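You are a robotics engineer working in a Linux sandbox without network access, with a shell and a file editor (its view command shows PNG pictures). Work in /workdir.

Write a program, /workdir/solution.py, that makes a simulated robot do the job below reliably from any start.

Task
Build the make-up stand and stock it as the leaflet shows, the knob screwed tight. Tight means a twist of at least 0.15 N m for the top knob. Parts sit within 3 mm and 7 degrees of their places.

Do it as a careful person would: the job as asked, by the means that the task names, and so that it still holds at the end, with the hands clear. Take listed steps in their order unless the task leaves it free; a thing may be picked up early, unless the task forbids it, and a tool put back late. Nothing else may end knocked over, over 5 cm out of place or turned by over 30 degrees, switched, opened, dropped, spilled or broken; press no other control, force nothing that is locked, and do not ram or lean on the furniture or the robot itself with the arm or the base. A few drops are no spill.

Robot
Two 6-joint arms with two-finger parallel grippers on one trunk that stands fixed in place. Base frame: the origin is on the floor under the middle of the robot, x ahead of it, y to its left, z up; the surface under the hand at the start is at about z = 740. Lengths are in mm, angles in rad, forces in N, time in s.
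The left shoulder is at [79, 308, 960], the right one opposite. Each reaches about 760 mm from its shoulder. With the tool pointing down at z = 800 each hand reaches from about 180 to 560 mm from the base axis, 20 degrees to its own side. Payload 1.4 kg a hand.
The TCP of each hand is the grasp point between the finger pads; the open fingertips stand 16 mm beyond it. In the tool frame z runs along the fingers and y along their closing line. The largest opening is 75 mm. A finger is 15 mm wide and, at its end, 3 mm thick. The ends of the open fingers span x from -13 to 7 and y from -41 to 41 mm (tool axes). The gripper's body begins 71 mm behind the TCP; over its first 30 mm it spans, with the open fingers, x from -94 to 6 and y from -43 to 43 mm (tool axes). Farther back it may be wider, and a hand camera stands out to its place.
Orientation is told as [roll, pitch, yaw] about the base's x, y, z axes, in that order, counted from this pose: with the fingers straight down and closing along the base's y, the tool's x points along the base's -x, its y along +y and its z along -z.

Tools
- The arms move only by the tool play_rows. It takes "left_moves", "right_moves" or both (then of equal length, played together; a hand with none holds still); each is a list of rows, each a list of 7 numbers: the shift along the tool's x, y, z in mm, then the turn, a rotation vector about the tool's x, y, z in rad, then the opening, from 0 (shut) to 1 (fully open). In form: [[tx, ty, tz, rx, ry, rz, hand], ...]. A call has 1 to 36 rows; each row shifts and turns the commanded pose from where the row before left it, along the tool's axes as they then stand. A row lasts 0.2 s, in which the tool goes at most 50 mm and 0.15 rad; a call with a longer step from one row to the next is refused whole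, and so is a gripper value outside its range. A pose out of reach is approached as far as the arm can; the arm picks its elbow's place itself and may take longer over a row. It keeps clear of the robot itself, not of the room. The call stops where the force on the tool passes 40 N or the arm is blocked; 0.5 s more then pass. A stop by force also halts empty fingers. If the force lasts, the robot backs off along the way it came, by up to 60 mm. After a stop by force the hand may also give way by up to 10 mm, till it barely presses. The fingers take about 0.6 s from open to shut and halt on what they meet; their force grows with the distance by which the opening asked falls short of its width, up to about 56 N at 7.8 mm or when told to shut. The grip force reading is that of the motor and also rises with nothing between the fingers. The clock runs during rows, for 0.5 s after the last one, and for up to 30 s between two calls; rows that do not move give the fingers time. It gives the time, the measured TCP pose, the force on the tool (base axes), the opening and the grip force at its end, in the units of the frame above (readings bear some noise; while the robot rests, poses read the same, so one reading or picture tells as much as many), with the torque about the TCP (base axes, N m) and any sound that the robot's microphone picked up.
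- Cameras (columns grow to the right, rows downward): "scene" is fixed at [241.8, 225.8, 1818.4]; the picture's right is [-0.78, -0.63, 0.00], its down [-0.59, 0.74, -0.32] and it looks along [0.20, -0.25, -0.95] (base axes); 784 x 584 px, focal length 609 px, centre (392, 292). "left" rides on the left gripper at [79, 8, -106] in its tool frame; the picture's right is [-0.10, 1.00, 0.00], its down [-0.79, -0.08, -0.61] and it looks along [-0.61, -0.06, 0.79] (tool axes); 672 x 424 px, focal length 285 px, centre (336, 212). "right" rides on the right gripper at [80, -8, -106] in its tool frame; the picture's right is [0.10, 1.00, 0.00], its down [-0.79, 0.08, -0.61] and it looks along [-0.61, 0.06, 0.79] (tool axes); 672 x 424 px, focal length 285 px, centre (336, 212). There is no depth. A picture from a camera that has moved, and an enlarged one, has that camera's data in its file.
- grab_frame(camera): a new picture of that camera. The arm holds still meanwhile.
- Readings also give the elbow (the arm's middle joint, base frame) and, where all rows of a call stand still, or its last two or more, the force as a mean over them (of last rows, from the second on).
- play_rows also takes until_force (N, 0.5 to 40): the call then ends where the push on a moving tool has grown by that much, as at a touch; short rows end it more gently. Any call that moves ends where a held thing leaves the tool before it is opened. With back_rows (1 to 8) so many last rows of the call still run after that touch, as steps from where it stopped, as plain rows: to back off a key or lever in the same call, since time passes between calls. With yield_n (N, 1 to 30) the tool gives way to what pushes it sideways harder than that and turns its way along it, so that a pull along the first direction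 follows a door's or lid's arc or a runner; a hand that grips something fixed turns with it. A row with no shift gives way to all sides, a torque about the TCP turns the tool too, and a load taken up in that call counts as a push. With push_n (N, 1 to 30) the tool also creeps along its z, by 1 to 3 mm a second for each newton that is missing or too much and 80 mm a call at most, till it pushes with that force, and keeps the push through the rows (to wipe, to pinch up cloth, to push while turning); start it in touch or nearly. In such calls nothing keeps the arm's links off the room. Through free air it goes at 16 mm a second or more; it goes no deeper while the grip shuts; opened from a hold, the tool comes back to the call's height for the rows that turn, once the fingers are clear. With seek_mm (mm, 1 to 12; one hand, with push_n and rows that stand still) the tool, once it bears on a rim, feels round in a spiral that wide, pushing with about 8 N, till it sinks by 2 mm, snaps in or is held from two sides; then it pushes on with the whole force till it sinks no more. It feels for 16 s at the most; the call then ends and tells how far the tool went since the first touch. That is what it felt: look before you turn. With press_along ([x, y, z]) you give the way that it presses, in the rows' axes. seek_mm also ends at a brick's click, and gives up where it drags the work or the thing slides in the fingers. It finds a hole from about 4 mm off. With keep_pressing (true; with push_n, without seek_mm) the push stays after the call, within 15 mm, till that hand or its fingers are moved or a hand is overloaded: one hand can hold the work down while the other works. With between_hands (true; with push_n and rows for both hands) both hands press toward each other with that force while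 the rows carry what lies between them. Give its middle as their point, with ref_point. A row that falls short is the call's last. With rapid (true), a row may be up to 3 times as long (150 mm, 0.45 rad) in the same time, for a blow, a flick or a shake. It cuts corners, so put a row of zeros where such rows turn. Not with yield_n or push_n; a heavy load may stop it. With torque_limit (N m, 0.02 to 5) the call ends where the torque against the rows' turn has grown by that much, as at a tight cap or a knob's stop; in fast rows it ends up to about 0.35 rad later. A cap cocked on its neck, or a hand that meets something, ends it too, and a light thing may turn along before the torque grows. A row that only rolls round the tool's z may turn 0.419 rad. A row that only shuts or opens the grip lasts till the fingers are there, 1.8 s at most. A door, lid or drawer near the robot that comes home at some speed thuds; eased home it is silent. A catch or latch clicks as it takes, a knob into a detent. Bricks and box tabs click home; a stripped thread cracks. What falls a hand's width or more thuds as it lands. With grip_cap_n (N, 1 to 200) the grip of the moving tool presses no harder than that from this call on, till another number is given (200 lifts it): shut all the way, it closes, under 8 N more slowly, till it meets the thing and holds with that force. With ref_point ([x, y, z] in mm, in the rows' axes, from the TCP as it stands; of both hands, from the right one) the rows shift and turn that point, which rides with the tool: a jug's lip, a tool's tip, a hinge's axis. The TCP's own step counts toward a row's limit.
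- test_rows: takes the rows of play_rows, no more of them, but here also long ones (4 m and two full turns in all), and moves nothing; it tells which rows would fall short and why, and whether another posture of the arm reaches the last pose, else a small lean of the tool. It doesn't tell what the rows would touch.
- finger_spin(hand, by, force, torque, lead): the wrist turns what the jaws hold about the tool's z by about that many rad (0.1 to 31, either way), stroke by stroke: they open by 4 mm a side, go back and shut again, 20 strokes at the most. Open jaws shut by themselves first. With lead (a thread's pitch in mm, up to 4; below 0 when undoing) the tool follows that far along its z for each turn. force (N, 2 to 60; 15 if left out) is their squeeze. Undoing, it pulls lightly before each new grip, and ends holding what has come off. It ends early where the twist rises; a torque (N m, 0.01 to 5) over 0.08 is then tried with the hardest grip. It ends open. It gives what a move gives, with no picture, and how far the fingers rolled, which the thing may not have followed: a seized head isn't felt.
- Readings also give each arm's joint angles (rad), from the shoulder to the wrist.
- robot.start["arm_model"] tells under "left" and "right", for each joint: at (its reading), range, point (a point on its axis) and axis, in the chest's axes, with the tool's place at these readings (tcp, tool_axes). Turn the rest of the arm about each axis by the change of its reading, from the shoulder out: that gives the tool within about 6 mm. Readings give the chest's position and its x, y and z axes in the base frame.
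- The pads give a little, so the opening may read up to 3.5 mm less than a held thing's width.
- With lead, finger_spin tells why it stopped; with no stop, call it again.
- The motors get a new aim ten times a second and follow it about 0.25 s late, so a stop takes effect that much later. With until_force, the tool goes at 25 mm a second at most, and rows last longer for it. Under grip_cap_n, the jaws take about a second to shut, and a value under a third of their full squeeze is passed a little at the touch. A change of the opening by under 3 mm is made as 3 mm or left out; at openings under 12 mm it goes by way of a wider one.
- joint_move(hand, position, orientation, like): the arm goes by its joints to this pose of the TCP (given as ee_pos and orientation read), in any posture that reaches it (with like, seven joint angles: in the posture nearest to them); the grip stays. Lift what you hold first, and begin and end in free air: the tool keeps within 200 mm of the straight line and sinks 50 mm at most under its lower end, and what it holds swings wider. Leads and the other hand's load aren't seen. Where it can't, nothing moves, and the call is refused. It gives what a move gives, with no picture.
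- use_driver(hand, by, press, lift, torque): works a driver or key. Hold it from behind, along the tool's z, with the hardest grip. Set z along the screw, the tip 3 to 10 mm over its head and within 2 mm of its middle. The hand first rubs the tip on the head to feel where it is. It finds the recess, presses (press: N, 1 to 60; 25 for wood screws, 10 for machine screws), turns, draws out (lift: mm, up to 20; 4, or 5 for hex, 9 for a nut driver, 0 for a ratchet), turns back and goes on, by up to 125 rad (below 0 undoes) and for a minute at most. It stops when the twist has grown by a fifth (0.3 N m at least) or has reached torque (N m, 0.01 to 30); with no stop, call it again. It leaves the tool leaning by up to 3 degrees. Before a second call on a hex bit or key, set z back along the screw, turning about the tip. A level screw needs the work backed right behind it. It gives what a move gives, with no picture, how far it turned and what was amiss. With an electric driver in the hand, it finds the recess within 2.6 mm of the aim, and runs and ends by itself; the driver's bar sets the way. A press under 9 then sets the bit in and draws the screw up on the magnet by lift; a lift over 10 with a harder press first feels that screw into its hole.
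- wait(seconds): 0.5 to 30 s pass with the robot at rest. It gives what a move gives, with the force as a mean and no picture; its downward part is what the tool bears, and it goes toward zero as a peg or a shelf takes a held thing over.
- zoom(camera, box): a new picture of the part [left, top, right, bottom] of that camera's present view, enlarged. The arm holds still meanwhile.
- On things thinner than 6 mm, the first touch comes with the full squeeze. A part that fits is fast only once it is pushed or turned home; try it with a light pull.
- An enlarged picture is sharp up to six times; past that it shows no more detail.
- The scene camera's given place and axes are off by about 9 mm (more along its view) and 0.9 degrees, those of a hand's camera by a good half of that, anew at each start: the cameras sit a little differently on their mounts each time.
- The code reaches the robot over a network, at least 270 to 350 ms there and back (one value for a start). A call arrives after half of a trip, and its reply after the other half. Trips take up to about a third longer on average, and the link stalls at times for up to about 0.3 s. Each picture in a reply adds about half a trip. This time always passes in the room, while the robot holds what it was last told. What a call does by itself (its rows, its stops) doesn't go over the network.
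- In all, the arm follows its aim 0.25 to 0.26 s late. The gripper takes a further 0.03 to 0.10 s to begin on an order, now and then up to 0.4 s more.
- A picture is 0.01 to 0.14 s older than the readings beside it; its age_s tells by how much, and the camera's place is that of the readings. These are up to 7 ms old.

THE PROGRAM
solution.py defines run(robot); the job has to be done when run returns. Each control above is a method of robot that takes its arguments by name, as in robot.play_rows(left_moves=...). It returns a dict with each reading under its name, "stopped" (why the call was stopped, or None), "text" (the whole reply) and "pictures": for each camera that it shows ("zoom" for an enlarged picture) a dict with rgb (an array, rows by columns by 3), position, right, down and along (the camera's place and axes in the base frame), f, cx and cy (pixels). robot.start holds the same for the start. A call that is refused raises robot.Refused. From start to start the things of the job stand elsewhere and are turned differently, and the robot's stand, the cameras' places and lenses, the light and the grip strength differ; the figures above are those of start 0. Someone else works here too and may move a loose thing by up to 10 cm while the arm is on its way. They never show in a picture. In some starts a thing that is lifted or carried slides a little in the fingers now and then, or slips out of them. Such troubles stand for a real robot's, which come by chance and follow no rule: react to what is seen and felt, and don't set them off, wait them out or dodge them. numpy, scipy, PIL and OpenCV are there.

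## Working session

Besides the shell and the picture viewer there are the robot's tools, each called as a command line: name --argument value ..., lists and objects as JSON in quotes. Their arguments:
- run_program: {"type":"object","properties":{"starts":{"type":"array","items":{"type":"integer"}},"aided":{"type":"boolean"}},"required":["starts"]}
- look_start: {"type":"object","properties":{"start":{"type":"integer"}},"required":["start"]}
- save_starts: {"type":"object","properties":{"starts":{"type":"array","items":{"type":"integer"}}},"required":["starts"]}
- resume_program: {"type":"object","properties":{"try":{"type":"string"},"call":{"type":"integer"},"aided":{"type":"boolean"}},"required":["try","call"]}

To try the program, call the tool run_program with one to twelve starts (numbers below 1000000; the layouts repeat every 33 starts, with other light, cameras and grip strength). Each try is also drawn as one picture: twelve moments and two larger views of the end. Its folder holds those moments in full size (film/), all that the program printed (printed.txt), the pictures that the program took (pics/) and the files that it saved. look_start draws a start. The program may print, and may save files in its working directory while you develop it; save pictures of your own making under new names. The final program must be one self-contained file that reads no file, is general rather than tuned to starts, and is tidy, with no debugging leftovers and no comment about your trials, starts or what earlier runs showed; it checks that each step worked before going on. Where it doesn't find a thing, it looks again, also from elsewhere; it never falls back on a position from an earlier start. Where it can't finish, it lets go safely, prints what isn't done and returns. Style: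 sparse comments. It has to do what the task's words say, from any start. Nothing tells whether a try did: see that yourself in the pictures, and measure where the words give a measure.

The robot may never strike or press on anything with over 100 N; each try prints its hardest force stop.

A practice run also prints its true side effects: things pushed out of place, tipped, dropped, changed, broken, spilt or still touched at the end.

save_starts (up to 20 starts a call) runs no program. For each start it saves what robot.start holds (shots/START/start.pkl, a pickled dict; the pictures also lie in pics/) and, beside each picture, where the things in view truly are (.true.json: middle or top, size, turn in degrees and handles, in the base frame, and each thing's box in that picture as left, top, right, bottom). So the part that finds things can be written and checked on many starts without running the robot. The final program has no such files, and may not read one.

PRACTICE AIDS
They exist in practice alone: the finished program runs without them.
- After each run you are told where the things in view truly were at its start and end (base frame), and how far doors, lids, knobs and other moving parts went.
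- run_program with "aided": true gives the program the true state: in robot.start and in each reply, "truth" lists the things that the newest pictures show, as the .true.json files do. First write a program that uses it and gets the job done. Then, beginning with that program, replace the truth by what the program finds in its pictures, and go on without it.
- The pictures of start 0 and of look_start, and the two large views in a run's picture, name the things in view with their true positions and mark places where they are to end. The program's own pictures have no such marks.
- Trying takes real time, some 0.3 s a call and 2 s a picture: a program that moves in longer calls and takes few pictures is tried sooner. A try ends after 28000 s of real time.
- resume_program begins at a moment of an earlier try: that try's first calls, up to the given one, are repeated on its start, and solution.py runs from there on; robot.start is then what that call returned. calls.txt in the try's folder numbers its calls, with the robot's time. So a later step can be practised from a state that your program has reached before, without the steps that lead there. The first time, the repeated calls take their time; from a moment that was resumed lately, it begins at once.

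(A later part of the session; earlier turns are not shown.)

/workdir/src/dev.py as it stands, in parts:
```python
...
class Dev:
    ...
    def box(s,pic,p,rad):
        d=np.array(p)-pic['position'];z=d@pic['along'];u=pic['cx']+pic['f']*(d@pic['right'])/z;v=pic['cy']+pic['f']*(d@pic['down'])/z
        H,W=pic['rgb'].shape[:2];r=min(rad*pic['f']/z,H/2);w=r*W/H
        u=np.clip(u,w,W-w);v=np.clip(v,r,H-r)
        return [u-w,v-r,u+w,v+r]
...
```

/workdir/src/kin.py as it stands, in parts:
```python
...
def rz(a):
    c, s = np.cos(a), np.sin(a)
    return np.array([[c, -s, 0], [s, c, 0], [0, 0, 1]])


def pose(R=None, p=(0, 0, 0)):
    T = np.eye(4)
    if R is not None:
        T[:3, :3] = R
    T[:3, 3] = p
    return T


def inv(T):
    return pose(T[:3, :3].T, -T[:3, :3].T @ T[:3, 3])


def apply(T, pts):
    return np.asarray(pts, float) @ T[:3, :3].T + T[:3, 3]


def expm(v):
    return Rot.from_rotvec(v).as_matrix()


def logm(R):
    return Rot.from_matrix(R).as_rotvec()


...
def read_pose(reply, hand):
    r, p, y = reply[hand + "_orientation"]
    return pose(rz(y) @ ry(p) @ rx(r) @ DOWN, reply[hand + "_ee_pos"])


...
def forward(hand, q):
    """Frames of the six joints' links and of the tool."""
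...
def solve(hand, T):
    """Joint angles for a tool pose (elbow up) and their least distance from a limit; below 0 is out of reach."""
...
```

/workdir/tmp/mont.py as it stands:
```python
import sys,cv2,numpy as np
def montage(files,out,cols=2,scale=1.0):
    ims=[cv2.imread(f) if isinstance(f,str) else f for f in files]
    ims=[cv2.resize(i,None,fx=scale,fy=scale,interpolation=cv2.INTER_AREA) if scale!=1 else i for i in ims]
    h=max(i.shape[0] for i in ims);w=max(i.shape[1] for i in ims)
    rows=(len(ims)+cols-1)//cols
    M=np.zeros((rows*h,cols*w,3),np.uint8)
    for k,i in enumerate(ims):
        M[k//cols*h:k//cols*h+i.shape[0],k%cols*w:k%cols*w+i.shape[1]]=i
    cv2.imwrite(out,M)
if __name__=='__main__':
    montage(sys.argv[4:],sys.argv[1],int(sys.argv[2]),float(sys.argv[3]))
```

View /workdir/tmp/a.png

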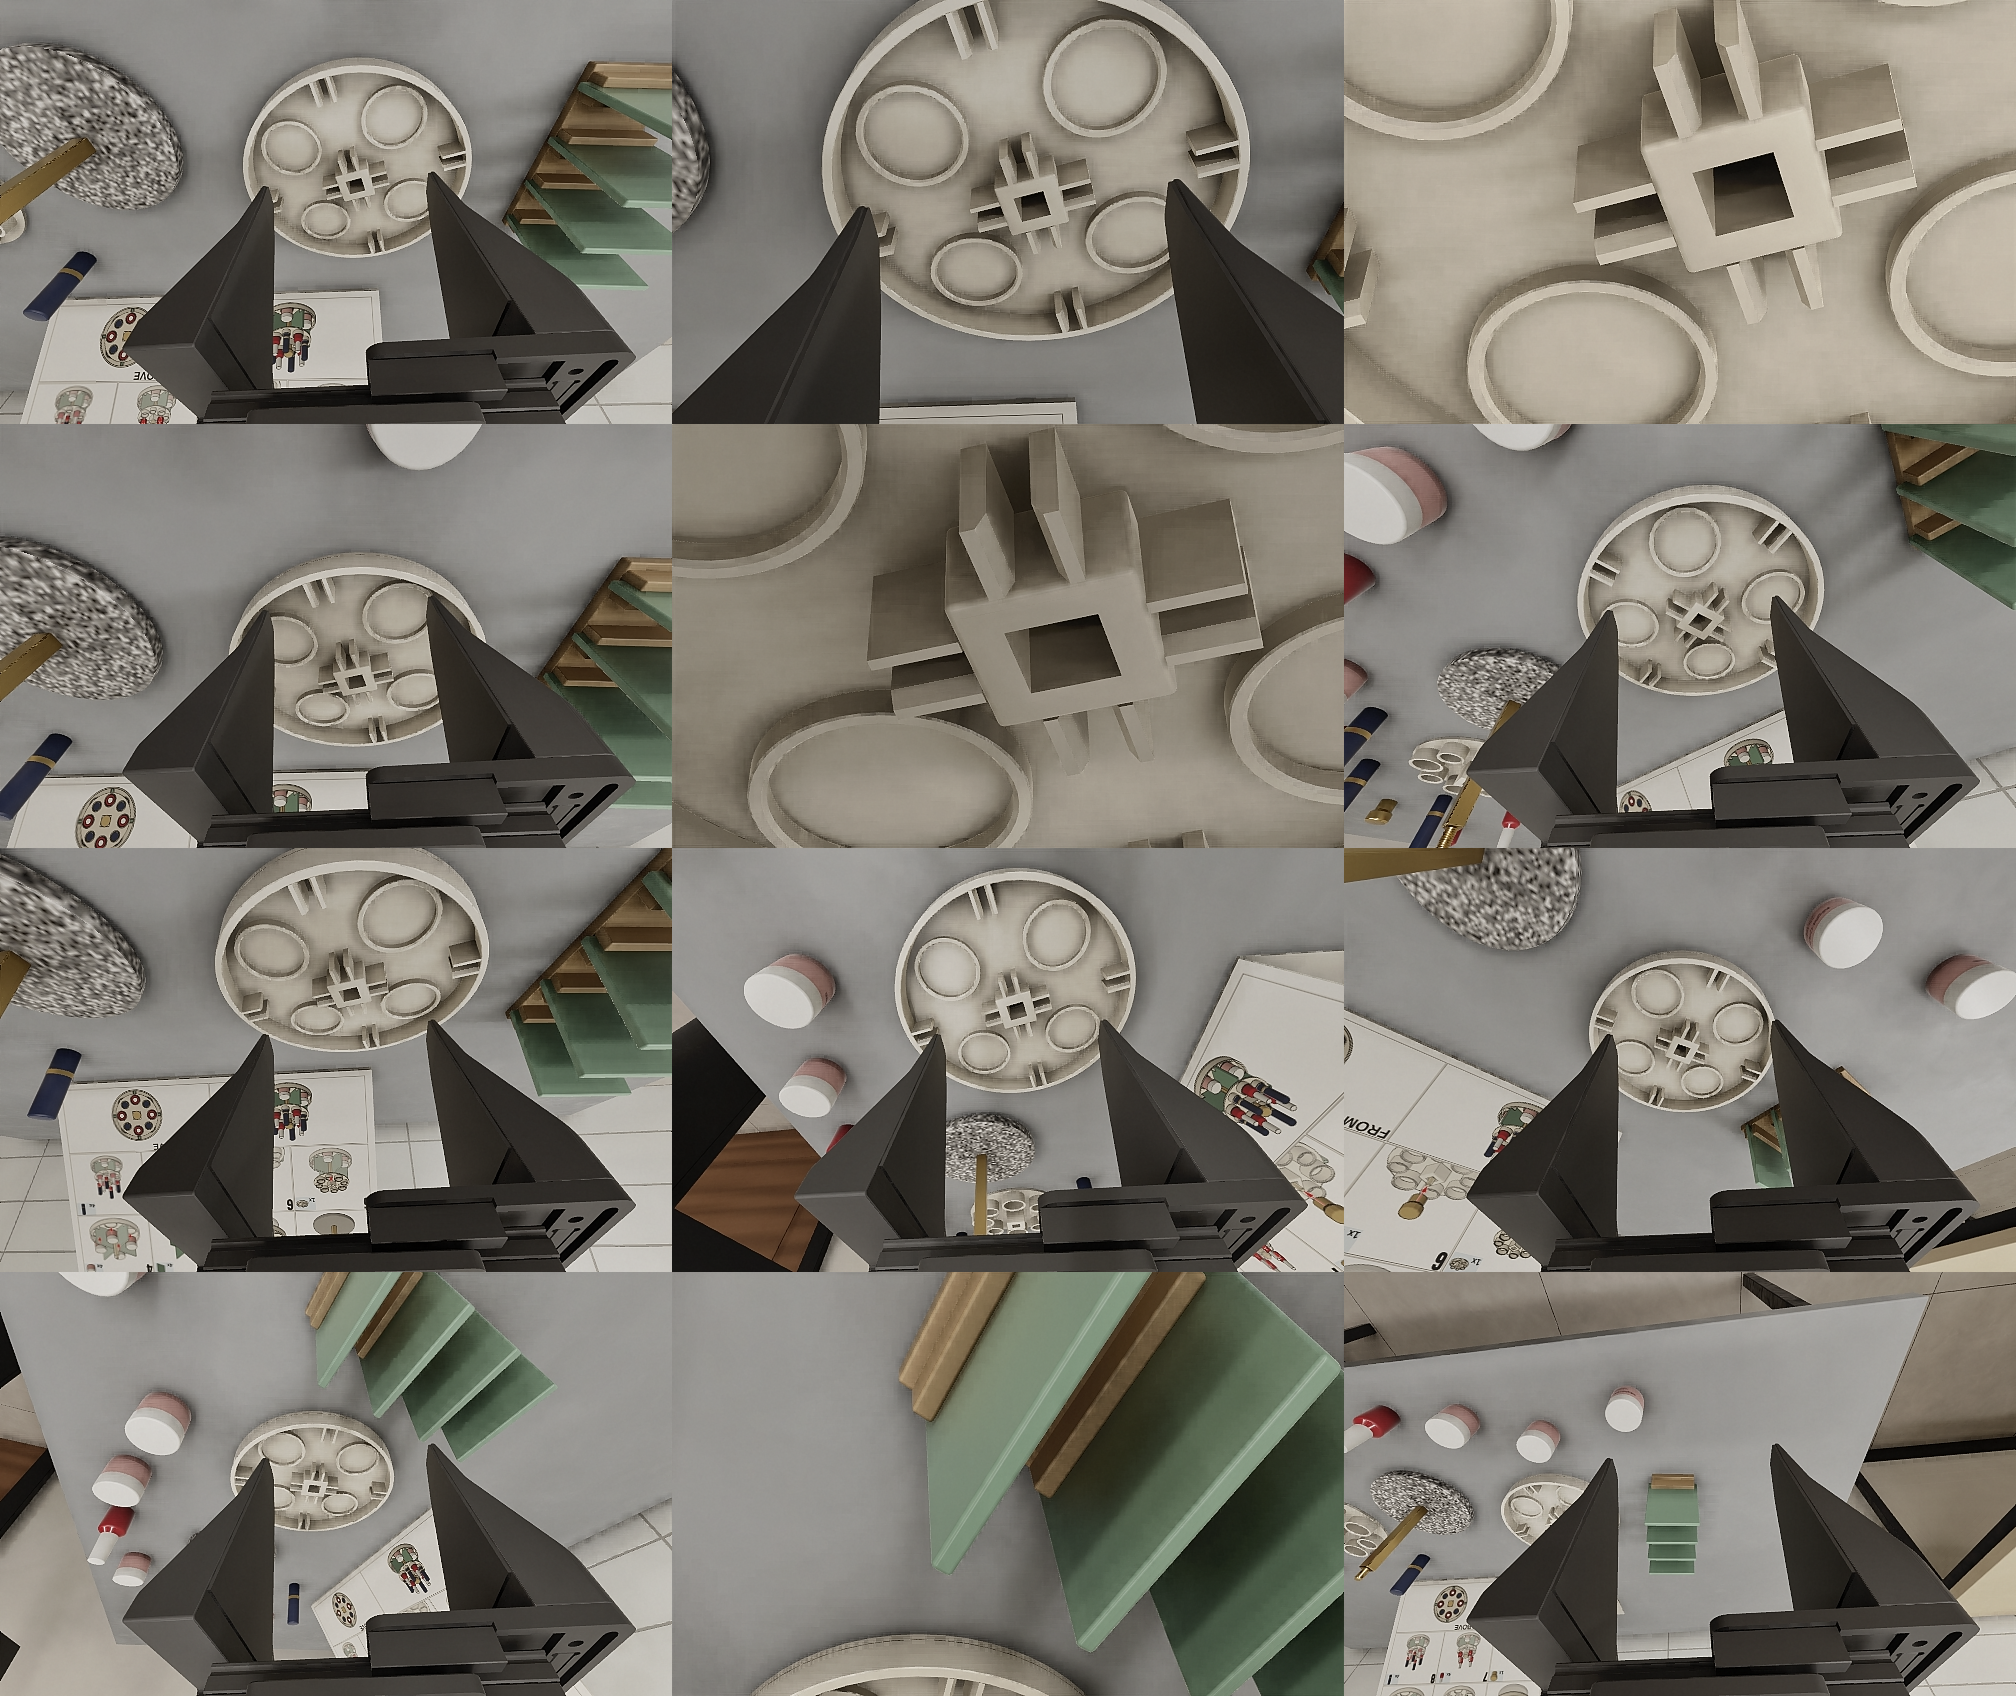

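View /workdir/tmp/b.png

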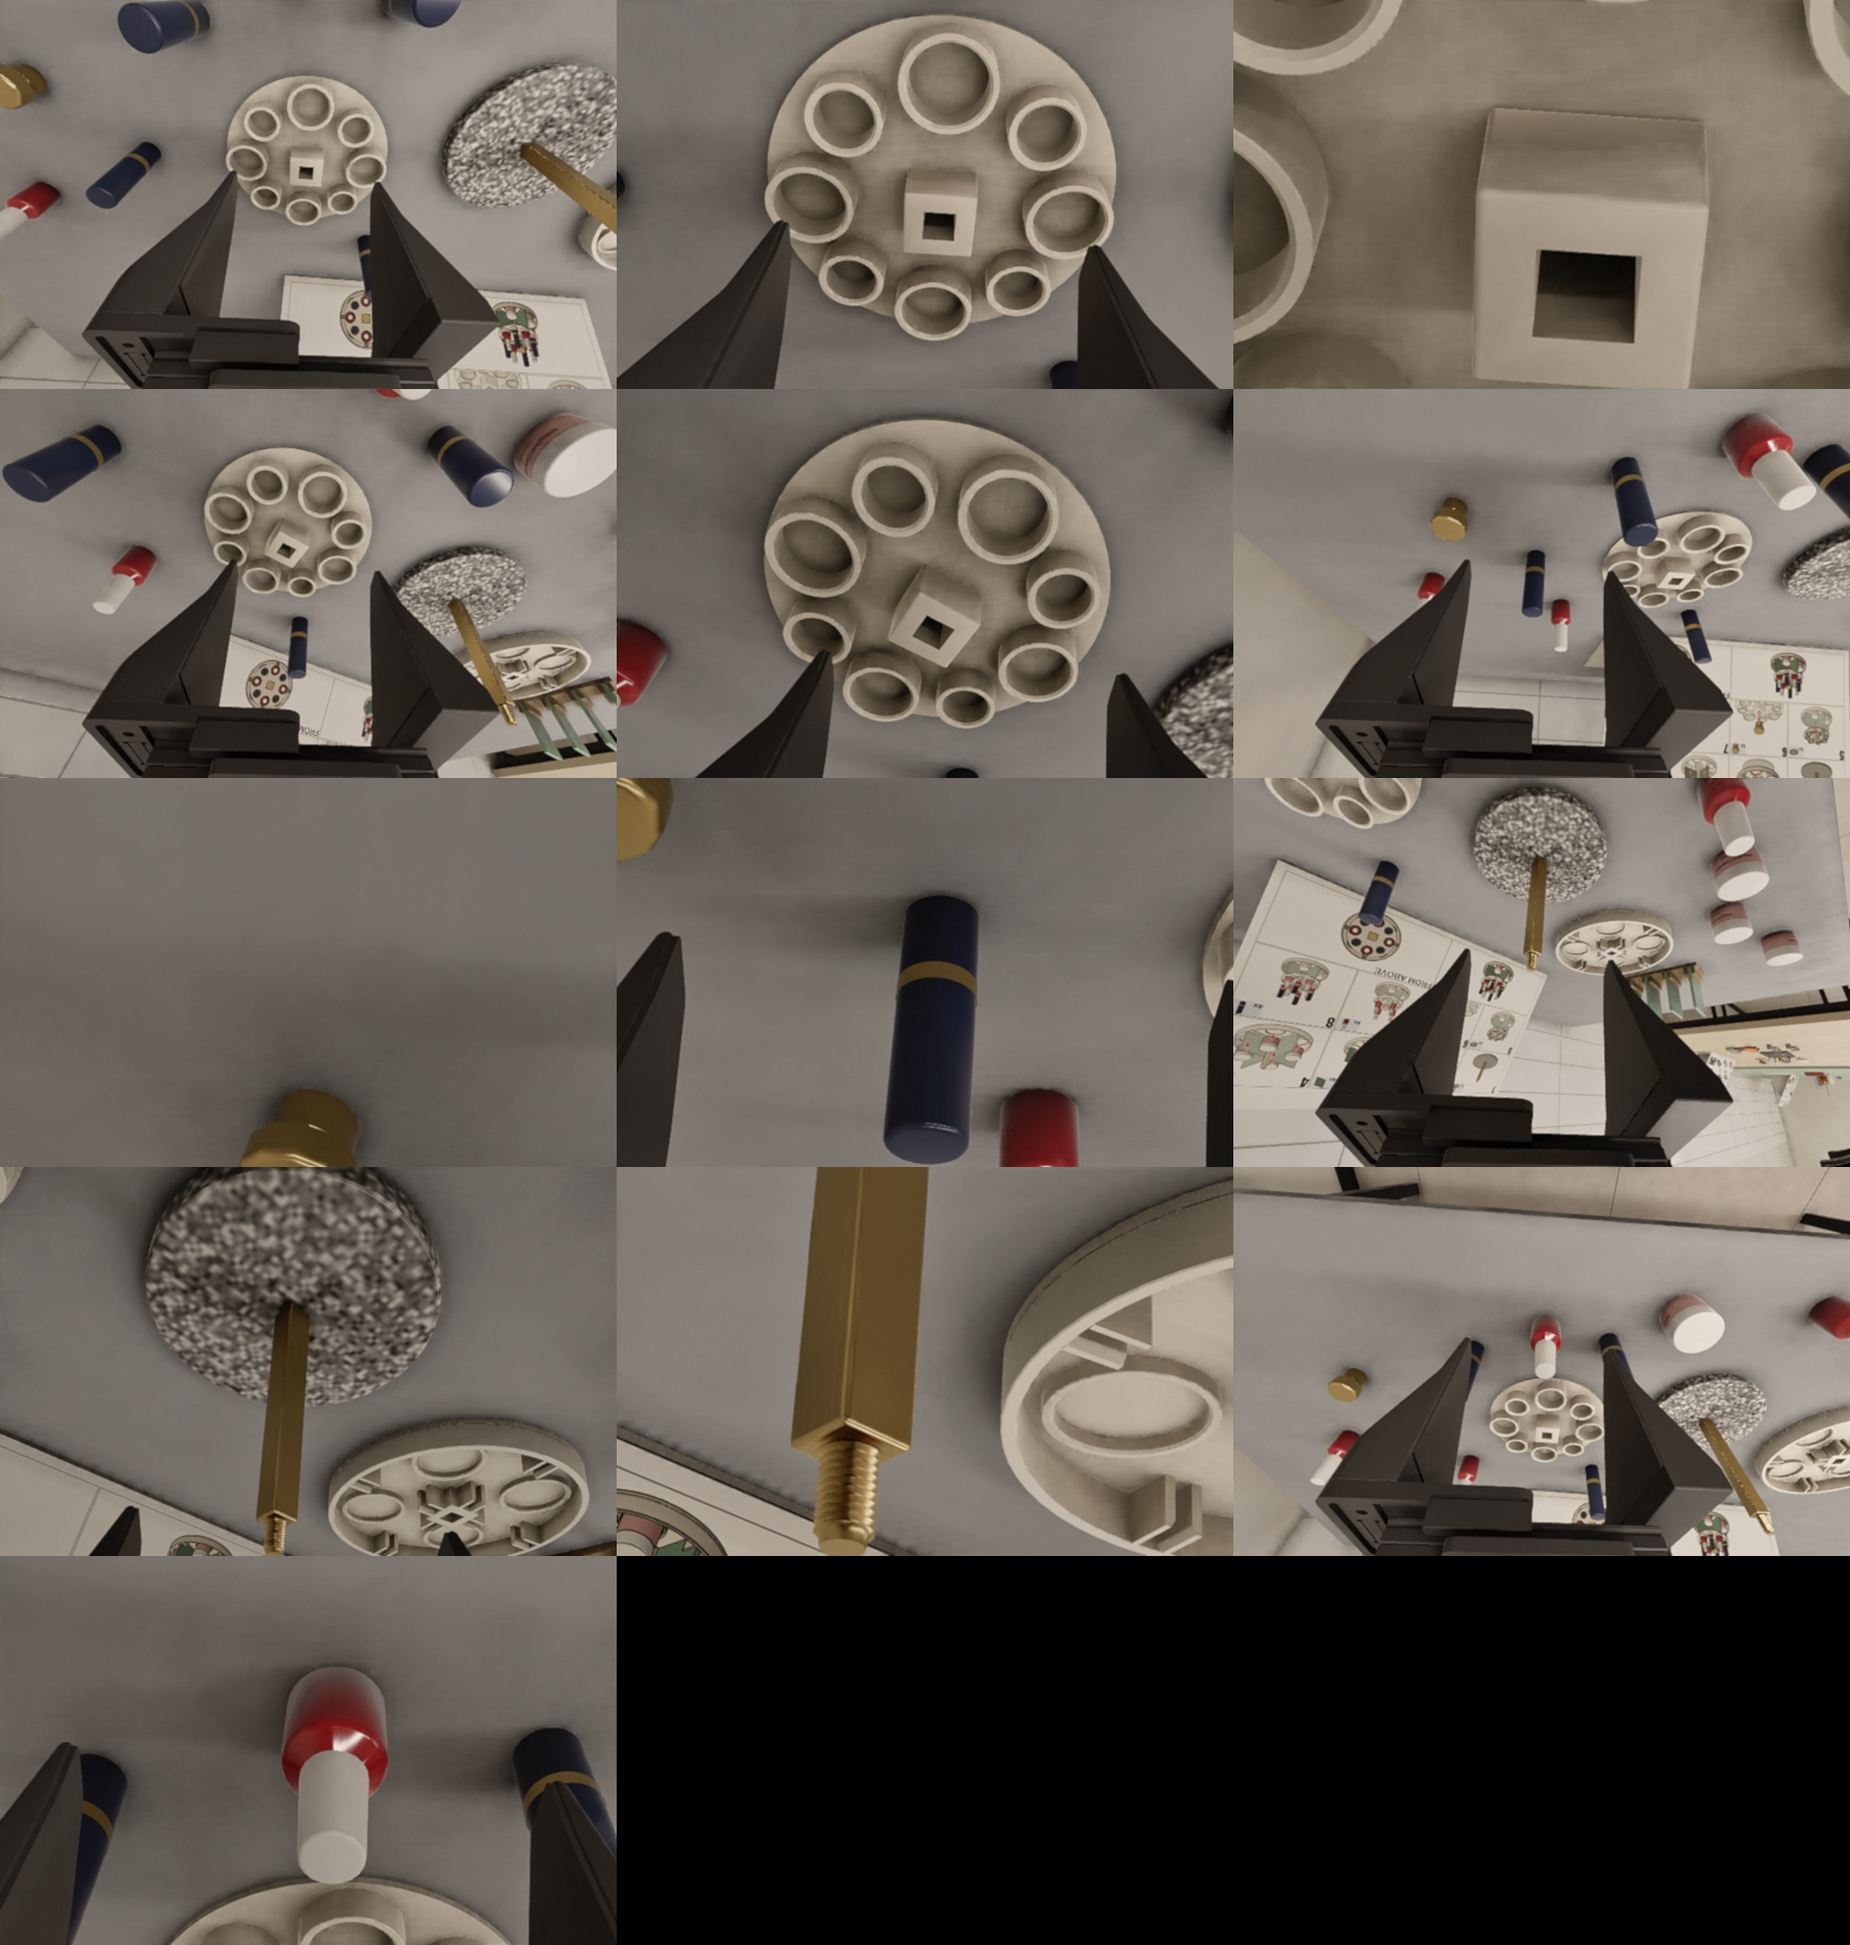

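```bash
cd /workdir
python3 - <<'EOF'
import sys;sys.path.insert(0,'src')
from kin import *
import pickle
np.set_printoptions(precision=2,suppress=True,linewidth=170)
log=pickle.load(open('runs/003_start0/log.pkl','rb'))
def jac(h,q):
    T0=forward(h,q)[-1];J=np.zeros((6,6))
    for i in range(6):
        d=q.copy();d[i]+=1e-5;T=forward(h,d)[-1]
        J[:3,i]=(T[:3,3]-T0[:3,3])/1e-5/1000;J[3:,i]=logm(T[:3,:3]@T0[:3,:3].T)/1e-5
    return J
X=[];Y=[];Q=[]
for tag,T,r in log:
    q=solve('left',read_pose(r,'left'))[0];dq=q-solve('left',T)[0]
    tau=jac('left',q).T@np.r_[r['left_ft_force'],r['left_ft_torque']]
    X.append(np.degrees(dq));Y.append(tau);Q.append(np.degrees(q))
X=np.array(X);Y=np.array(Y);Q=np.array(Q)
for i in range(6):
    a=np.polyfit(X[:,i],Y[:,i],1);print(i,'Nm/deg',a,'corr',np.corrcoef(X[:,i],Y[:,i])[0,1].round(2),'tau range',Y[:,i].min().round(2),Y[:,i].max().round(2),'dq',X[:,i].min().round(2),X[:,i].max().round(2))
for k in range(1,20): print(log[k][0],Q[k]-Q[k-1],X[k],Y[k])
EOF
```

```text
0 Nm/deg [1.19 0.03] corr 0.4 tau range -0.63 0.69 dq -0.23 0.17
1 Nm/deg [-1.48  0.3 ] corr -0.6 tau range -1.0 1.25 dq -0.69 0.68
2 Nm/deg [2.81 0.23] corr 0.58 tau range -2.6 2.66 dq -0.73 0.73
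3 Nm/deg [-2.16  0.19] corr -0.79 tau range -2.12 2.04 dq -1.19 0.95
4 Nm/deg [-0.09  0.01] corr -0.22 tau range -0.27 0.27 dq -0.69 0.71
5 Nm/deg [0.15 0.02] corr 0.68 tau range -0.19 0.19 dq -1.02 0.86
same [ 0.05  0.04 -0.1   0.34 -0.    0.39] [-0.05 -0.2   0.61 -0.85 -0.14 -0.62] [-0.17  0.74  2.37  1.96  0.16 -0.18]
same [ 0.    0.03 -0.05  0.02  0.    0.06] [-0.04 -0.18  0.56 -0.83 -0.14 -0.56] [ 0.01  0.72  2.03  1.61  0.06 -0.18]
ax0 1 [-0.08  0.02 -0.26  0.13  0.02 -0.08] [-0.09 -0.4   0.72 -0.87 -0.11 -0.61] [ 0.23  1.25  2.6   1.83 -0.06 -0.11]
ax0 1 [ 0.    0.43 -0.89  0.46  0.    0.  ] [-0.06 -0.23  0.24 -0.57 -0.11 -0.58] [ 0.69  0.68  2.17  1.8  -0.24 -0.11]
ax0 1 [-0.01  0.05 -0.01  0.08 -0.03 -0.01] [-0.05 -0.43  0.65 -0.66 -0.14 -0.56] [ 0.28  1.2   2.66  1.97  0.   -0.15]
ax0 1 [ 0.01  0.37 -0.66  0.29  0.    0.01] [-0.01 -0.31  0.41 -0.54 -0.14 -0.52] [-0.03  1.03  2.42  1.83  0.06 -0.17]
ax0 2 [-0.05  0.43 -0.75  0.33  0.06  0.06] [ 0.   -0.39  0.52 -0.56 -0.08 -0.4 ] [ 0.02  0.81  2.28  1.85  0.06 -0.1 ]
ax0 2 [-0.12  0.67 -1.18  0.51 -0.06 -0.01] [-0.06 -0.25  0.21 -0.4  -0.14 -0.35] [ 0.34  0.9   2.27  1.78 -0.07 -0.13]
ax0 2 [ 0.05  0.42 -0.62  0.21  0.06 -0.06] [ 0.05 -0.35  0.47 -0.55 -0.08 -0.35] [-0.05  0.66  2.25  1.94  0.07 -0.12]
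ax0 -1 [-0.01  0.16 -0.21  0.03 -0.06  0.1 ] [ 0.01  0.08 -0.18 -0.34 -0.14 -0.28] [ 0.08  1.08  2.31  1.71  0.03 -0.11]
ax0 -1 [ 0.08 -0.02 -0.01  0.16  0.03 -0.03] [ 0.06  0.32 -0.63 -0.01 -0.1  -0.34] [-0.17 -0.9  -1.52 -1.06  0.05 -0.01]
ax0 -1 [-0.01 -0.17  0.83 -0.2  -0.04 -0.01] [ 0.02  0.4  -0.23 -0.02 -0.15 -0.39] [-0.25 -0.54 -2.   -1.81  0.07  0.03]
ax0 -1 [ 0.03 -0.24  0.36 -0.12 -0.    0.03] [ 0.01  0.42 -0.31  0.03 -0.15 -0.39] [ 0.32 -0.91 -2.19 -1.73 -0.18  0.09]
ax0 -2 [ 0.06 -0.5   0.79 -0.04  0.06 -0.06] [ 0.01  0.43 -0.38  0.34 -0.09 -0.51] [-0.08 -0.35 -2.2  -2.12  0.02  0.04]
ax0 -2 [ 0.02 -0.43  0.89 -0.04  0.02  0.02] [-0.03  0.51 -0.33  0.63 -0.06 -0.54] [-0.07 -0.57 -2.33 -2.05  0.    0.02]
ax0 -2 [ 0.05 -0.33  0.48 -0.15 -0.    0.05] [-0.04  0.68 -0.68  0.81 -0.06 -0.55] [-0.15 -0.94 -2.6  -2.06  0.02  0.03]
ax1 1 [-0.15 -0.35  0.61 -0.26  0.   -0.03] [-0.05  0.38 -0.17  0.59 -0.06 -0.46] [-0.28 -0.4  -2.04 -1.82  0.08  0.01]
ax1 1 [-0.08 -0.05  0.09 -0.15  0.02  0.04] [-0.    0.39 -0.17  0.48 -0.04 -0.29] [ 0.4  -0.83 -2.45 -1.96 -0.19  0.07]
ax1 1 [-0.02 -0.04  0.06 -0.02  0.   -0.02] [ 0.1   0.41 -0.21  0.5  -0.04 -0.19] [ 0.2  -0.41 -1.61 -1.37 -0.1   0.03]
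```

```bash
cd /workdir; cat > src/vis.py <<'EOF'
import cv2
import numpy as np
from kin import *


class View:
    """One picture with its lens; T is the camera's given pose."""

    def __init__(self, pic):
        self.rgb = np.asarray(pic["rgb"])
        self.h, self.w = self.rgb.shape[:2]
        self.f = float(pic["f"])
        self.c = np.array([pic["cx"], pic["cy"]], float) - 0.5
        axes = np.array([pic["right"], pic["down"], pic["along"]], float).T
        self.T = pose(Rot.from_matrix(axes).as_matrix(), pic["position"])
        self.cache = {}

    def project(self, pts):
        pts = np.asarray(pts, float)
        return pts[..., :2] / np.maximum(pts[..., 2:], 1.0) * self.f + self.c

    def ray(self, uv):
        uv = np.asarray(uv, float)
        return np.concatenate([(uv - self.c) / self.f, np.ones(uv.shape[:-1] + (1,))], -1)

    def inside(self, uv, margin=2):
        return (uv[..., 0] > margin) & (uv[..., 1] > margin) & (uv[..., 0] < self.w - 1 - margin) & (
            uv[..., 1] < self.h - 1 - margin)

    def channel(self, name):
        if name not in self.cache:
            r, g, b = np.moveaxis(self.rgb.astype(np.float32) + 12, 2, 0)
            self.cache[name] = {
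                "light": lambda: np.log((r + g + b) / 3),
                "green": lambda: 2 * np.log(g / np.sqrt(r * b)),
                "red": lambda: np.log(r / g),
                "blue": lambda: np.log(b / r),
                "gold": lambda: np.log(np.sqrt(r * g) / b),
            }[name]()
        return self.cache[name]

    def slopes(self, name, blur):
        if (name, blur) not in self.cache:
            img = cv2.GaussianBlur(self.channel(name), (0, 0), blur)
            self.cache[name, blur] = cv2.merge(
                [cv2.Sobel(img, cv2.CV_32F, 1, 0), cv2.Sobel(img, cv2.CV_32F, 0, 1)]) * (blur * 2.5 / 8)
        return self.cache[name, blur]


def sample(img, uv):
    uv = uv.astype(np.float32)
    return cv2.remap(img, uv[..., 0], uv[..., 1], cv2.INTER_LINEAR, borderMode=cv2.BORDER_CONSTANT)


CHANNELS = ("light", "green", "red", "blue", "gold")


class Shape:
    """Solids that hide things, and edges across which a colour channel falls (sign 1), rises (-1) or changes (0)."""

    def __init__(self):
        self.tubes, self.boxes, self.flanks, self.edges = [], [], [], np.zeros((0, 11))

    def edge(self, pts, along, out, channel, sign):
        n = len(pts)
        cols = [np.broadcast_to(a, (n, 3)) for a in (pts, along, out)]
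        self.edges = np.vstack([self.edges, np.c_[(*cols, np.full(n, CHANNELS.index(channel)), np.full(n, sign))]])

    def circle(self, x, y, z, r, out=1, channel="light", sign=1, n=None):
        n = n or int(np.clip(r * 1.5, 24, 90))
        a = (np.arange(n) + 0.5) * 2 * np.pi / n
        u = np.c_[np.cos(a), np.sin(a), 0 * a]
        self.edge(u * r + (x, y, z), np.cross((0, 0, 1), u), u * out, channel, sign)

    def line(self, a, b, out, channel="light", sign=1, n=5):
        a, b = np.asarray(a, float), np.asarray(b, float)
        t = np.linspace(0.12, 0.88, n)[:, None]
        self.edge(a + t * (b - a), (b - a) / np.linalg.norm(b - a), out, channel, sign)

    def square(self, half, z, out=1, channel="light", sign=1):
        for k in range(4):
            R = rz(k * np.pi / 2)
            self.line(R @ (half, -half, z), R @ (half, half, z), R[:, 0] * out, channel, sign, 7)

    def tube(self, x, y, z0, z1, r, bore=0.0):
        self.tubes.append((x, y, z0, z1, r, bore))

    def cup(self, x, y, z0, z1, r, bore):
        self.tube(x, y, z0, z1, r, bore)
        self.circle(x, y, z1, r)
        self.circle(x, y, z1, bore, -1)

    def box(self, middle, half, R=None):
        self.boxes.append((pose(R, middle), np.asarray(half, float)))

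    def flank(self, z0, z1, r, channel, sign=1, n=10, x=0.0, y=0.0):
        self.flanks.append((x, y, z0, z1, r, CHANNELS.index(channel), sign, n))

    def outline(self, eye):
        """All edges as seen from eye, with the flanks of round parts."""
        rows = [self.edges]
        for x, y, z0, z1, r, channel, sign, n in self.flanks:
            d = np.hypot(eye[0] - x, eye[1] - y)
            for side in (-1, 1):
                a = np.arctan2(eye[1] - y, eye[0] - x) + side * np.arccos(min(r / d, 1.0))
                u = np.array([np.cos(a), np.sin(a), 0])
                row = np.tile(np.r_[u * r + (x, y, 0), 0, 0, 1, u, channel, sign], (n, 1))
                row[:, 2] = np.linspace(z0, z1, n)
                rows.append(row)
        return np.vstack(rows)

    def hides(self, pts, eye, grow=0.0):
        d = eye - pts
        length = np.linalg.norm(d, axis=1)
        d = d / length[:, None]
        d = np.where(np.abs(d) < 1e-9, 1e-9, d)
        hit = np.zeros(len(pts), bool)
        for T, half in self.boxes:
            p, v = (pts - T[:3, 3]) @ T[:3, :3], d @ T[:3, :3] + 1e-12
            a, b = (-half - grow - p) / v, (half + grow - p) / v
            hit |= np.minimum(np.maximum(a, b).min(1), length) - np.maximum(np.minimum(a, b).max(1), 0) > 0.4
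        flat = d[:, 0] ** 2 + d[:, 1] ** 2
        for x, y, z0, z1, r, bore in self.tubes:
            p = pts[:, :2] - (x, y)
            mid = -(p * d[:, :2]).sum(1) / flat
            miss = (p * p).sum(1) - mid ** 2 * flat
            a, b = (z0 - grow - pts[:, 2]) / d[:, 2], (z1 + grow - pts[:, 2]) / d[:, 2]
            lo, hi = np.maximum(np.minimum(a, b), 0), np.minimum(np.maximum(a, b), length)

            def chord(radius):
                w = np.sqrt(np.maximum(radius ** 2 - miss, 0) / flat)
                return np.maximum(np.minimum(hi, mid + w) - np.maximum(lo, mid - w), 0)

            hit |= chord(r + grow - 0.15) - (chord(bore - grow) if bore else 0) > 0.4
        return hit


def seen_edges(view, shape, T, screens=()):
    """Edges of a shape at T (camera axes) that no solid hides."""
    eye = inv(T)[:3, 3]
    E = shape.outline(eye)
    P = apply(T, E[:, :3])
    keep = (P[:, 2] > 15) & view.inside(view.project(P))
    E, P = E[keep], P[keep]
    keep = ~shape.hides(E[:, :3], eye)
    for other, U, grow in screens:
        keep &= ~other.hides(apply(inv(U), P), inv(U)[:3, 3], grow)
    return E[keep]


def in_picture(view, E, T):
    P = apply(T, E[:, :3])
    uv = view.project(P)
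    along = view.project(P + 0.1 * E[:, 3:6] @ T[:3, :3].T) - uv
    out = view.project(P + 0.1 * E[:, 6:9] @ T[:3, :3].T) - uv
    n = np.c_[-along[:, 1], along[:, 0]] / (np.linalg.norm(along, axis=1, keepdims=True) + 1e-9)
    return P, uv, n * np.where((n * out).sum(1) < 0, -1, 1)[:, None]


def strength(view, E, n, uv, blur):
    """How much each edge shows at the pixels uv (edges by trials), from 0 to 1."""
    out = np.zeros(uv.shape[:2], np.float32)
    for k in np.unique(E[:, 9]).astype(int):
        m = E[:, 9] == k
        g = sample(view.slopes(CHANNELS[k], blur), uv[m])
        nx, ny, sign = (a.astype(np.float32)[:, None] for a in (n[m, 0], n[m, 1], E[m, 10]))
        fall = -(g[..., 0] * nx + g[..., 1] * ny)
        fall = np.where(sign == 0, np.abs(fall), np.maximum(fall * sign, 0))
        fall *= (fall ** 2 / (g[..., 0] ** 2 + g[..., 1] ** 2 + 1e-6)) ** 2
        out[m] = fall / (fall + 0.12)
    return out


def match(view, E, T, reach, blur):
    """For each edge the offset of the best nearby step in the picture along its normal, and its weight."""
    P, uv, n = in_picture(view, E, T)
    step = max(0.5, blur / 2)
    s = np.arange(-np.ceil(reach / step) - 1, np.ceil(reach / step) + 2) * step
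    g = strength(view, E, n, uv[:, None] + n[:, None] * s[:, None], blur)
    a, b, c = g[:, :-2], g[:, 1:-1], g[:, 2:]
    peak = np.where((b >= a) & (b > c), b, 0) * np.exp(-(s[1:-1] / reach) ** 2)
    i, k = np.arange(len(E)), peak.argmax(1)
    a, b, c = a[i, k], b[i, k], c[i, k]
    off = s[1:-1][k] + step * np.clip(0.5 * (a - c) / np.minimum(a - 2 * b + c, -1e-9), -0.5, 0.5)
    return P, uv, n, off, np.where(peak[i, k] > 0.05, b, 0)


def pixel_rates(view, P, n):
    """Pixels along n for each mm that the points P shift (camera axes)."""
    return np.c_[n, -(n * P[:, :2]).sum(1) / P[:, 2]] * (view.f / P[:, 2:])


def nudge(T, x):
    return T @ pose(expm(x[3:]), x[:3])


def offset(A, B):
    D = inv(A) @ B
    return np.r_[D[:3, 3], logm(D[:3, :3])]


def fit(views, shape, T, prior, sigma, screens=(), reaches=(8, 5, 3, 2, 2)):
    """Pose of a shape (camera axes) from its edges; sigma tells how far it may be off prior, in its own axes."""
    W = np.diag(1 / np.asarray(sigma, float) ** 2)
    H, quality, count = W, 0.0, 0
    for reach in reaches:
        found = []
        for view in views:
            E = seen_edges(view, shape, T, screens)
            if len(E):
                P, uv, n, off, w = match(view, E, T, reach, 1.0 if reach <= 4 else 1.6)
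                found.append((view, E, n, uv + n * off[:, None], w))
        if not found:
            return T, 0.0, 0, np.linalg.inv(W)
        for _ in range(3):
            H, g, good = W.copy(), W @ offset(T, prior), []
            for view, E, n, goal, w in found:
                P = apply(T, E[:, :3])
                r = ((goal - view.project(P)) * n).sum(1)
                J = pixel_rates(view, P, n) @ T[:3, :3]
                J = np.c_[J, np.cross(E[:, :3], J)]
                k = w / (1 + (r / (0.3 * reach)) ** 2) ** 2 / (0.5 * reach) ** 2
                H += J.T @ (J * k[:, None])
                g += J.T @ (k * r)
                good.append((np.abs(r) < 1.2) & (w > 0.12))
            T = nudge(T, np.linalg.solve(H, g))
        good = np.concatenate(good)
        quality, count = good.mean(), len(good)
    return T, quality, count, np.linalg.inv(H)


def search(view, shape, poses, reach, screens=(), step=2.0, most=260):
    """Slides each pose over the picture by up to reach pixels; gives (score, pose), best first."""
    s = np.arange(-np.ceil(reach / step), np.ceil(reach / step) + 1) * step
    shifts = np.stack(np.meshgrid(s, s), -1).reshape(-1, 2)
    results = []
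    for T in poses:
        E = seen_edges(view, shape, T, screens)
        if len(E) < 8:
            continue
        E = E[np.linspace(0, len(E) - 1, min(len(E), most)).astype(int)]
        P, uv, n = in_picture(view, E, T)
        score = strength(view, E, n, uv[:, None] + shifts, max(1.0, 0.6 * step)).mean(0)
        k = score.argmax()
        centre = P.mean(0)
        moved = T.copy()
        moved[:3, 3] += view.ray(view.project(centre) + shifts[k]) * centre[2] - centre
        results.append((float(score[k]), moved))
    return sorted(results, key=lambda r: -r[0])
EOF
cat > src/draw.py <<'EOF'
from vis import *
def overlay(view,items,scale=1,base=None):
    img=cv2.resize(view.rgb[:,:,::-1],None,fx=scale,fy=scale,interpolation=cv2.INTER_CUBIC) if base is None else base
    img=np.ascontiguousarray(img)
    for it in items:
        shape,T=it[:2];screens=it[2] if len(it)>2 else ()
        E=seen_edges(view,shape,T,screens)
        if not len(E): continue
        P,uv,n,off,w=match(view,E,T,2,1.0)
        for p,o,k in zip(uv,off,w):
            q=((p+0.5)*scale-0.5)*16
            cv2.circle(img,(int(q[0]),int(q[1])),18,(0,255,0) if abs(o)<1.2 and k>0.12 else (0,0,255),-1,cv2.LINE_AA,4)
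    return img
EOF
cat > tmp/shapecal.py <<'EOF'
import sys;sys.path.insert(0,'/workdir/src');sys.path.insert(0,'/workdir/tmp')
from draw import *
from mont import montage
import pickle,json
from scipy.optimize import least_squares
np.set_printoptions(precision=2,suppress=True,linewidth=170)
def loadpic(stem):
    d=json.load(open(stem+'.json'));d['rgb']=cv2.imread(stem+'.png')[:,:,::-1].copy();return View(d)
def calibrate(build,p,free,groups,rounds=(6,4,3,2,2),screens=None):
    "groups: list of [views,T]"
    p=dict(p)
    for reach in rounds:
        data=[]
        s=build(p)
        for gi,(views,T) in enumerate(groups):
            eye=inv(T)[:3,3];A=s.outline(eye)
            for v in views:
                E=seen_edges(v,s,T,screens[gi] if screens else ())
                if not len(E): continue
                idx=[int(np.argmin(np.abs(A-e).sum(1))) for e in E]
                P,uv,n,off,w=match(v,E,T,reach,1.0)
                data.append((gi,v,idx,n,uv+n*off[:,None],np.sqrt(w)))
        def res(x):
            q=dict(p);q.update(zip(free,x[:len(free)]));s=build(q);out=[]
            Ts=[nudge(g[1],x[len(free)+6*i:][:6]*[1,1,1,.01,.01,.01]) for i,g in enumerate(groups)]
            As=[s.outline(inv(T)[:3,3]) for T in Ts]
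            for gi,v,idx,n,goal,w in data:
                out.append(((goal-v.project(apply(Ts[gi],As[gi][idx,:3])))*n).sum(1)*w)
            out.append((x[:len(free)]-[p[k] for k in free])*0.1);out.append(x[len(free):]*0.01)
            return np.concatenate(out)
        r=least_squares(res,np.r_[[p[k] for k in free],np.zeros(6*len(groups))],loss='cauchy',f_scale=reach*0.12,max_nfev=12)
        p.update(zip(free,r.x[:len(free)]))
        for i,g in enumerate(groups): g[1]=nudge(g[1],r.x[len(free)+6*i:][:6]*[1,1,1,.01,.01,.01])
    print({k:round(float(v),2) for k,v in p.items()},'mad',np.median(np.abs(r.fun[r.fun!=0])).round(3))
    return p
def large(p):
    s=Shape();s.tube(0,0,0,p['floor'],p['R']);s.tube(0,0,0,p['H'],p['R'],p['Ri'])
    s.circle(0,0,p['H'],p['R'],n=90);s.circle(0,0,p['H'],p['Ri'],-1,n=90)
    s.box((0,0,p['hubz']/2),(p['hub'],p['hub'],p['hubz']/2));s.square(p['hub'],p['hubz']);s.square(p['hole'],p['hubz'],-1)
    for k in range(4):
        R=rz(k*np.pi/2);c=rz(k*np.pi/2+np.pi/4)@(p['rc'],0,0)
        s.tube(c[0],c[1],0,p['rz'],p['ro'],p['ri']);s.circle(c[0],c[1],p['rz'],p['ro'],n=36);s.circle(c[0],c[1],p['rz'],p['ri'],-1,n=36)
        for a,b in((p['hub'],p['in']),(p['out'],p['Ri'])):
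            for sd in(-1,1):
                s.box(R@((a+b)/2,sd*(p['g']+p['go'])/2,p['gz']/2),((b-a)/2,(p['go']-p['g'])/2,p['gz']/2),R)
                s.line(R@(a,sd*p['go'],p['ribz']),R@(b,sd*p['go'],p['ribz']),R[:,1]*sd)
                s.line(R@(a,sd*p['g'],p['gz']),R@(b,sd*p['g'],p['gz']),-R[:,1]*sd)
                e=b if a==p['hub'] else a
                s.line(R@(e,sd*p['g'],p['gz']),R@(e,sd*p['go'],p['ribz']),R[:,0]*(1 if e==b else -1),n=2)
    return s
def small(p):
    s=Shape();s.tube(0,0,0,p['floor'],p['R']);s.circle(0,0,p['floor'],p['R'],n=90)
    s.box((0,0,p['hubz']/2),(p['hub'],p['hub'],p['hubz']/2));s.square(p['hub'],p['hubz']);s.square(p['hole'],p['hubz'],-1)
    for k in range(8):
        t='ab'[k%2];c=rz(k*np.pi/4)@(p['c'+t],0,0)
        s.tube(c[0],c[1],0,p['z'+t],p['o'+t],p['i'+t]);s.circle(c[0],c[1],p['z'+t],p['o'+t],n=30);s.circle(c[0],c[1],p['z'+t],p['i'+t],-1,n=30)
    return s
def groups_of(log,cam):
    out=[]
    for e in log:
        if e['kind']=='go': cur=None
        elif e['cam']==cam:
            if cur is None: cur=[];out.append((cur,e['reply']))
            cur.append(View(e['pic']))
    return out
EOF
cat > tmp/c1.py <<'EOF'
from shapecal import *
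log=pickle.load(open('/workdir/runs/005_start0/log.pkl','rb'))
pl={'floor':4,'R':88,'Ri':84,'H':20,'hub':13,'hubz':20,'hole':6.7,'rc':56,'rz':10,'ro':23,'ri':20.5,'in':27,'out':71,'g':3,'go':6,'gz':16,'ribz':18}
ps={'floor':4,'R':73,'hub':15,'hubz':26,'hole':6.7,'ca':53,'cb':53,'za':20,'zb':20,'oa':18,'ia':15,'ob':14.5,'ib':11.5}
out={}
for name,build,p,W,cam,ng,zoom,free in(('L',large,pl,pose(rz(np.radians(12)),(543,198,740)),'left',7,'007',['Ri','hub','hubz','hole','rc','rz','ro','ri','in','out','g','go','gz','ribz']),('S',small,ps,pose(rz(np.radians(-90)),(520,-185,740)),'right',2,'008',['floor','hub','hole','ca','cb','za','zb','oa','ia','ob','ib'])):
    G=groups_of(log,cam)[:ng]+[([loadpic(f'/workdir/runs/002_start0/pics/{zoom}_zoom')],None)]
    groups=[];s=build(p)
    for views,rep in G:
        T0=inv(views[0].T)@W
        cands=[]
        for dz in(-10,0,10):
          for a in(-4,0,4):
            T=T0@pose(rz(np.radians(a)));T[:3,3]*=1+dz/np.linalg.norm(T[:3,3]);cands.append(T)
        sc,T=search(views[0],s,cands,60,step=3)[0]
        T,q,n,C=fit(views[:1],s,T,T,[20,20,20,.1,.1,.1],reaches=(10,8,6,5,4,3,2))
        T,q2,n,C=fit(views,s,T,T,[20,20,20,.1,.1,.1],reaches=(8,5,4,3,2))
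        groups.append([views,T]);print(round(sc,2),round(q,2),round(q2,2),n)
    p=calibrate(build,p,free,groups,(8,6,5,4,3,2,2));s=build(p)
    for (views,T),(v,rep) in zip(groups,G):
        Tc=W@inv(T);D=Tc@inv(views[0].T)
        pt=read_pose(rep,cam)[:3,3] if rep else W[:3,3]
        print('cam shift',Tc[:3,3]-views[0].T[:3,3],'tcp shift',apply(D,pt)-pt,'rot',np.degrees(logm(D[:3,:3])))
    out[name]=[overlay(v,[(s,T)]) for views,T in groups for v in views]
montage([out['L'][i] for i in(1,2,4,-1)]+[out['S'][i] for i in(1,-1)],'/workdir/tmp/a.png',2)
EOF
cd tmp; time python3 c1.py
```

```text
0.35 0.73 0.63 1675
0.3 0.56 0.52 967
0.38 0.69 0.69 712
0.34 0.67 0.67 708
0.42 0.84 0.84 714
0.34 0.77 0.76 714
0.3 0.67 0.68 743
0.59 0.72 0.72 716
{'floor': 4.0, 'R': 88.0, 'Ri': 83.97, 'H': 20.0, 'hub': 12.74, 'hubz': 20.38, 'hole': 6.43, 'rc': 56.0, 'rz': 8.98, 'ro': 23.1, 'ri': 20.16, 'in': 26.16, 'out': 67.67, 'g': 2.89, 'go': 6.59, 'gz': 17.92, 'ribz': 20.39} mad 0.197
cam shift [-1.4  -7.3  -9.74] tcp shift [ 3.82 -9.   -5.36] rot [-1.12 -2.89  0.22]
cam shift [ -1.35  -5.85 -10.31] tcp shift [ 3.59 -7.27 -6.39] rot [-1.12 -2.66  0.45]
cam shift [-6.21 -9.41 -9.15] tcp shift [ -1.02 -11.2   -5.06] rot [-1.11 -2.79  0.19]
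cam shift [ 2.55 -6.59 -3.68] tcp shift [ 5.21 -7.72  1.62] rot [-1.15 -2.48  0.05]
cam shift [-13.11  -3.52  -5.86] tcp shift [-6.92 -5.7  -4.32] rot [-1.19 -2.99  0.55]
cam shift [ 2.02 -3.35 -7.5 ] tcp shift [ 6.6  -5.33 -5.36] rot [-1.24 -2.59  0.25]
cam shift [-7.83 -7.94 -5.02] tcp shift [-2.71 -7.75 -2.56] rot [-0.05 -2.98  0.32]
cam shift [0.14 3.99 9.5 ] tcp shift [ 1.46 -4.05 10.11] rot [-0.63 -0.05  0.71]
0.53 0.84 0.71 1298
0.52 0.78 0.73 1198
0.64 0.66 0.66 612
{'floor': 4.1, 'R': 73.0, 'hub': 13.94, 'hubz': 26.0, 'hole': 6.25, 'ca': 52.94, 'cb': 52.92, 'za': 17.48, 'zb': 17.43, 'oa': 17.83, 'ia': 14.51, 'ob': 14.31, 'ib': 11.01} mad 0.264
cam shift [-3.07  5.91 -3.27] tcp shift [-3.73 -1.03 -4.15] rot [-1.94  0.49 -2.41]
cam shift [-5.5   2.99 -2.34] tcp shift [-5.08 -3.99 -5.74] rot [-2.01  1.18 -2.68]
cam shift [1.81 3.92 8.41] tcp shift [ 5.75 -4.2  12.56] rot [-0.58  0.01  0.57]
real	0m25.994s
user	0m35.433s
sys	0m0.557s
```

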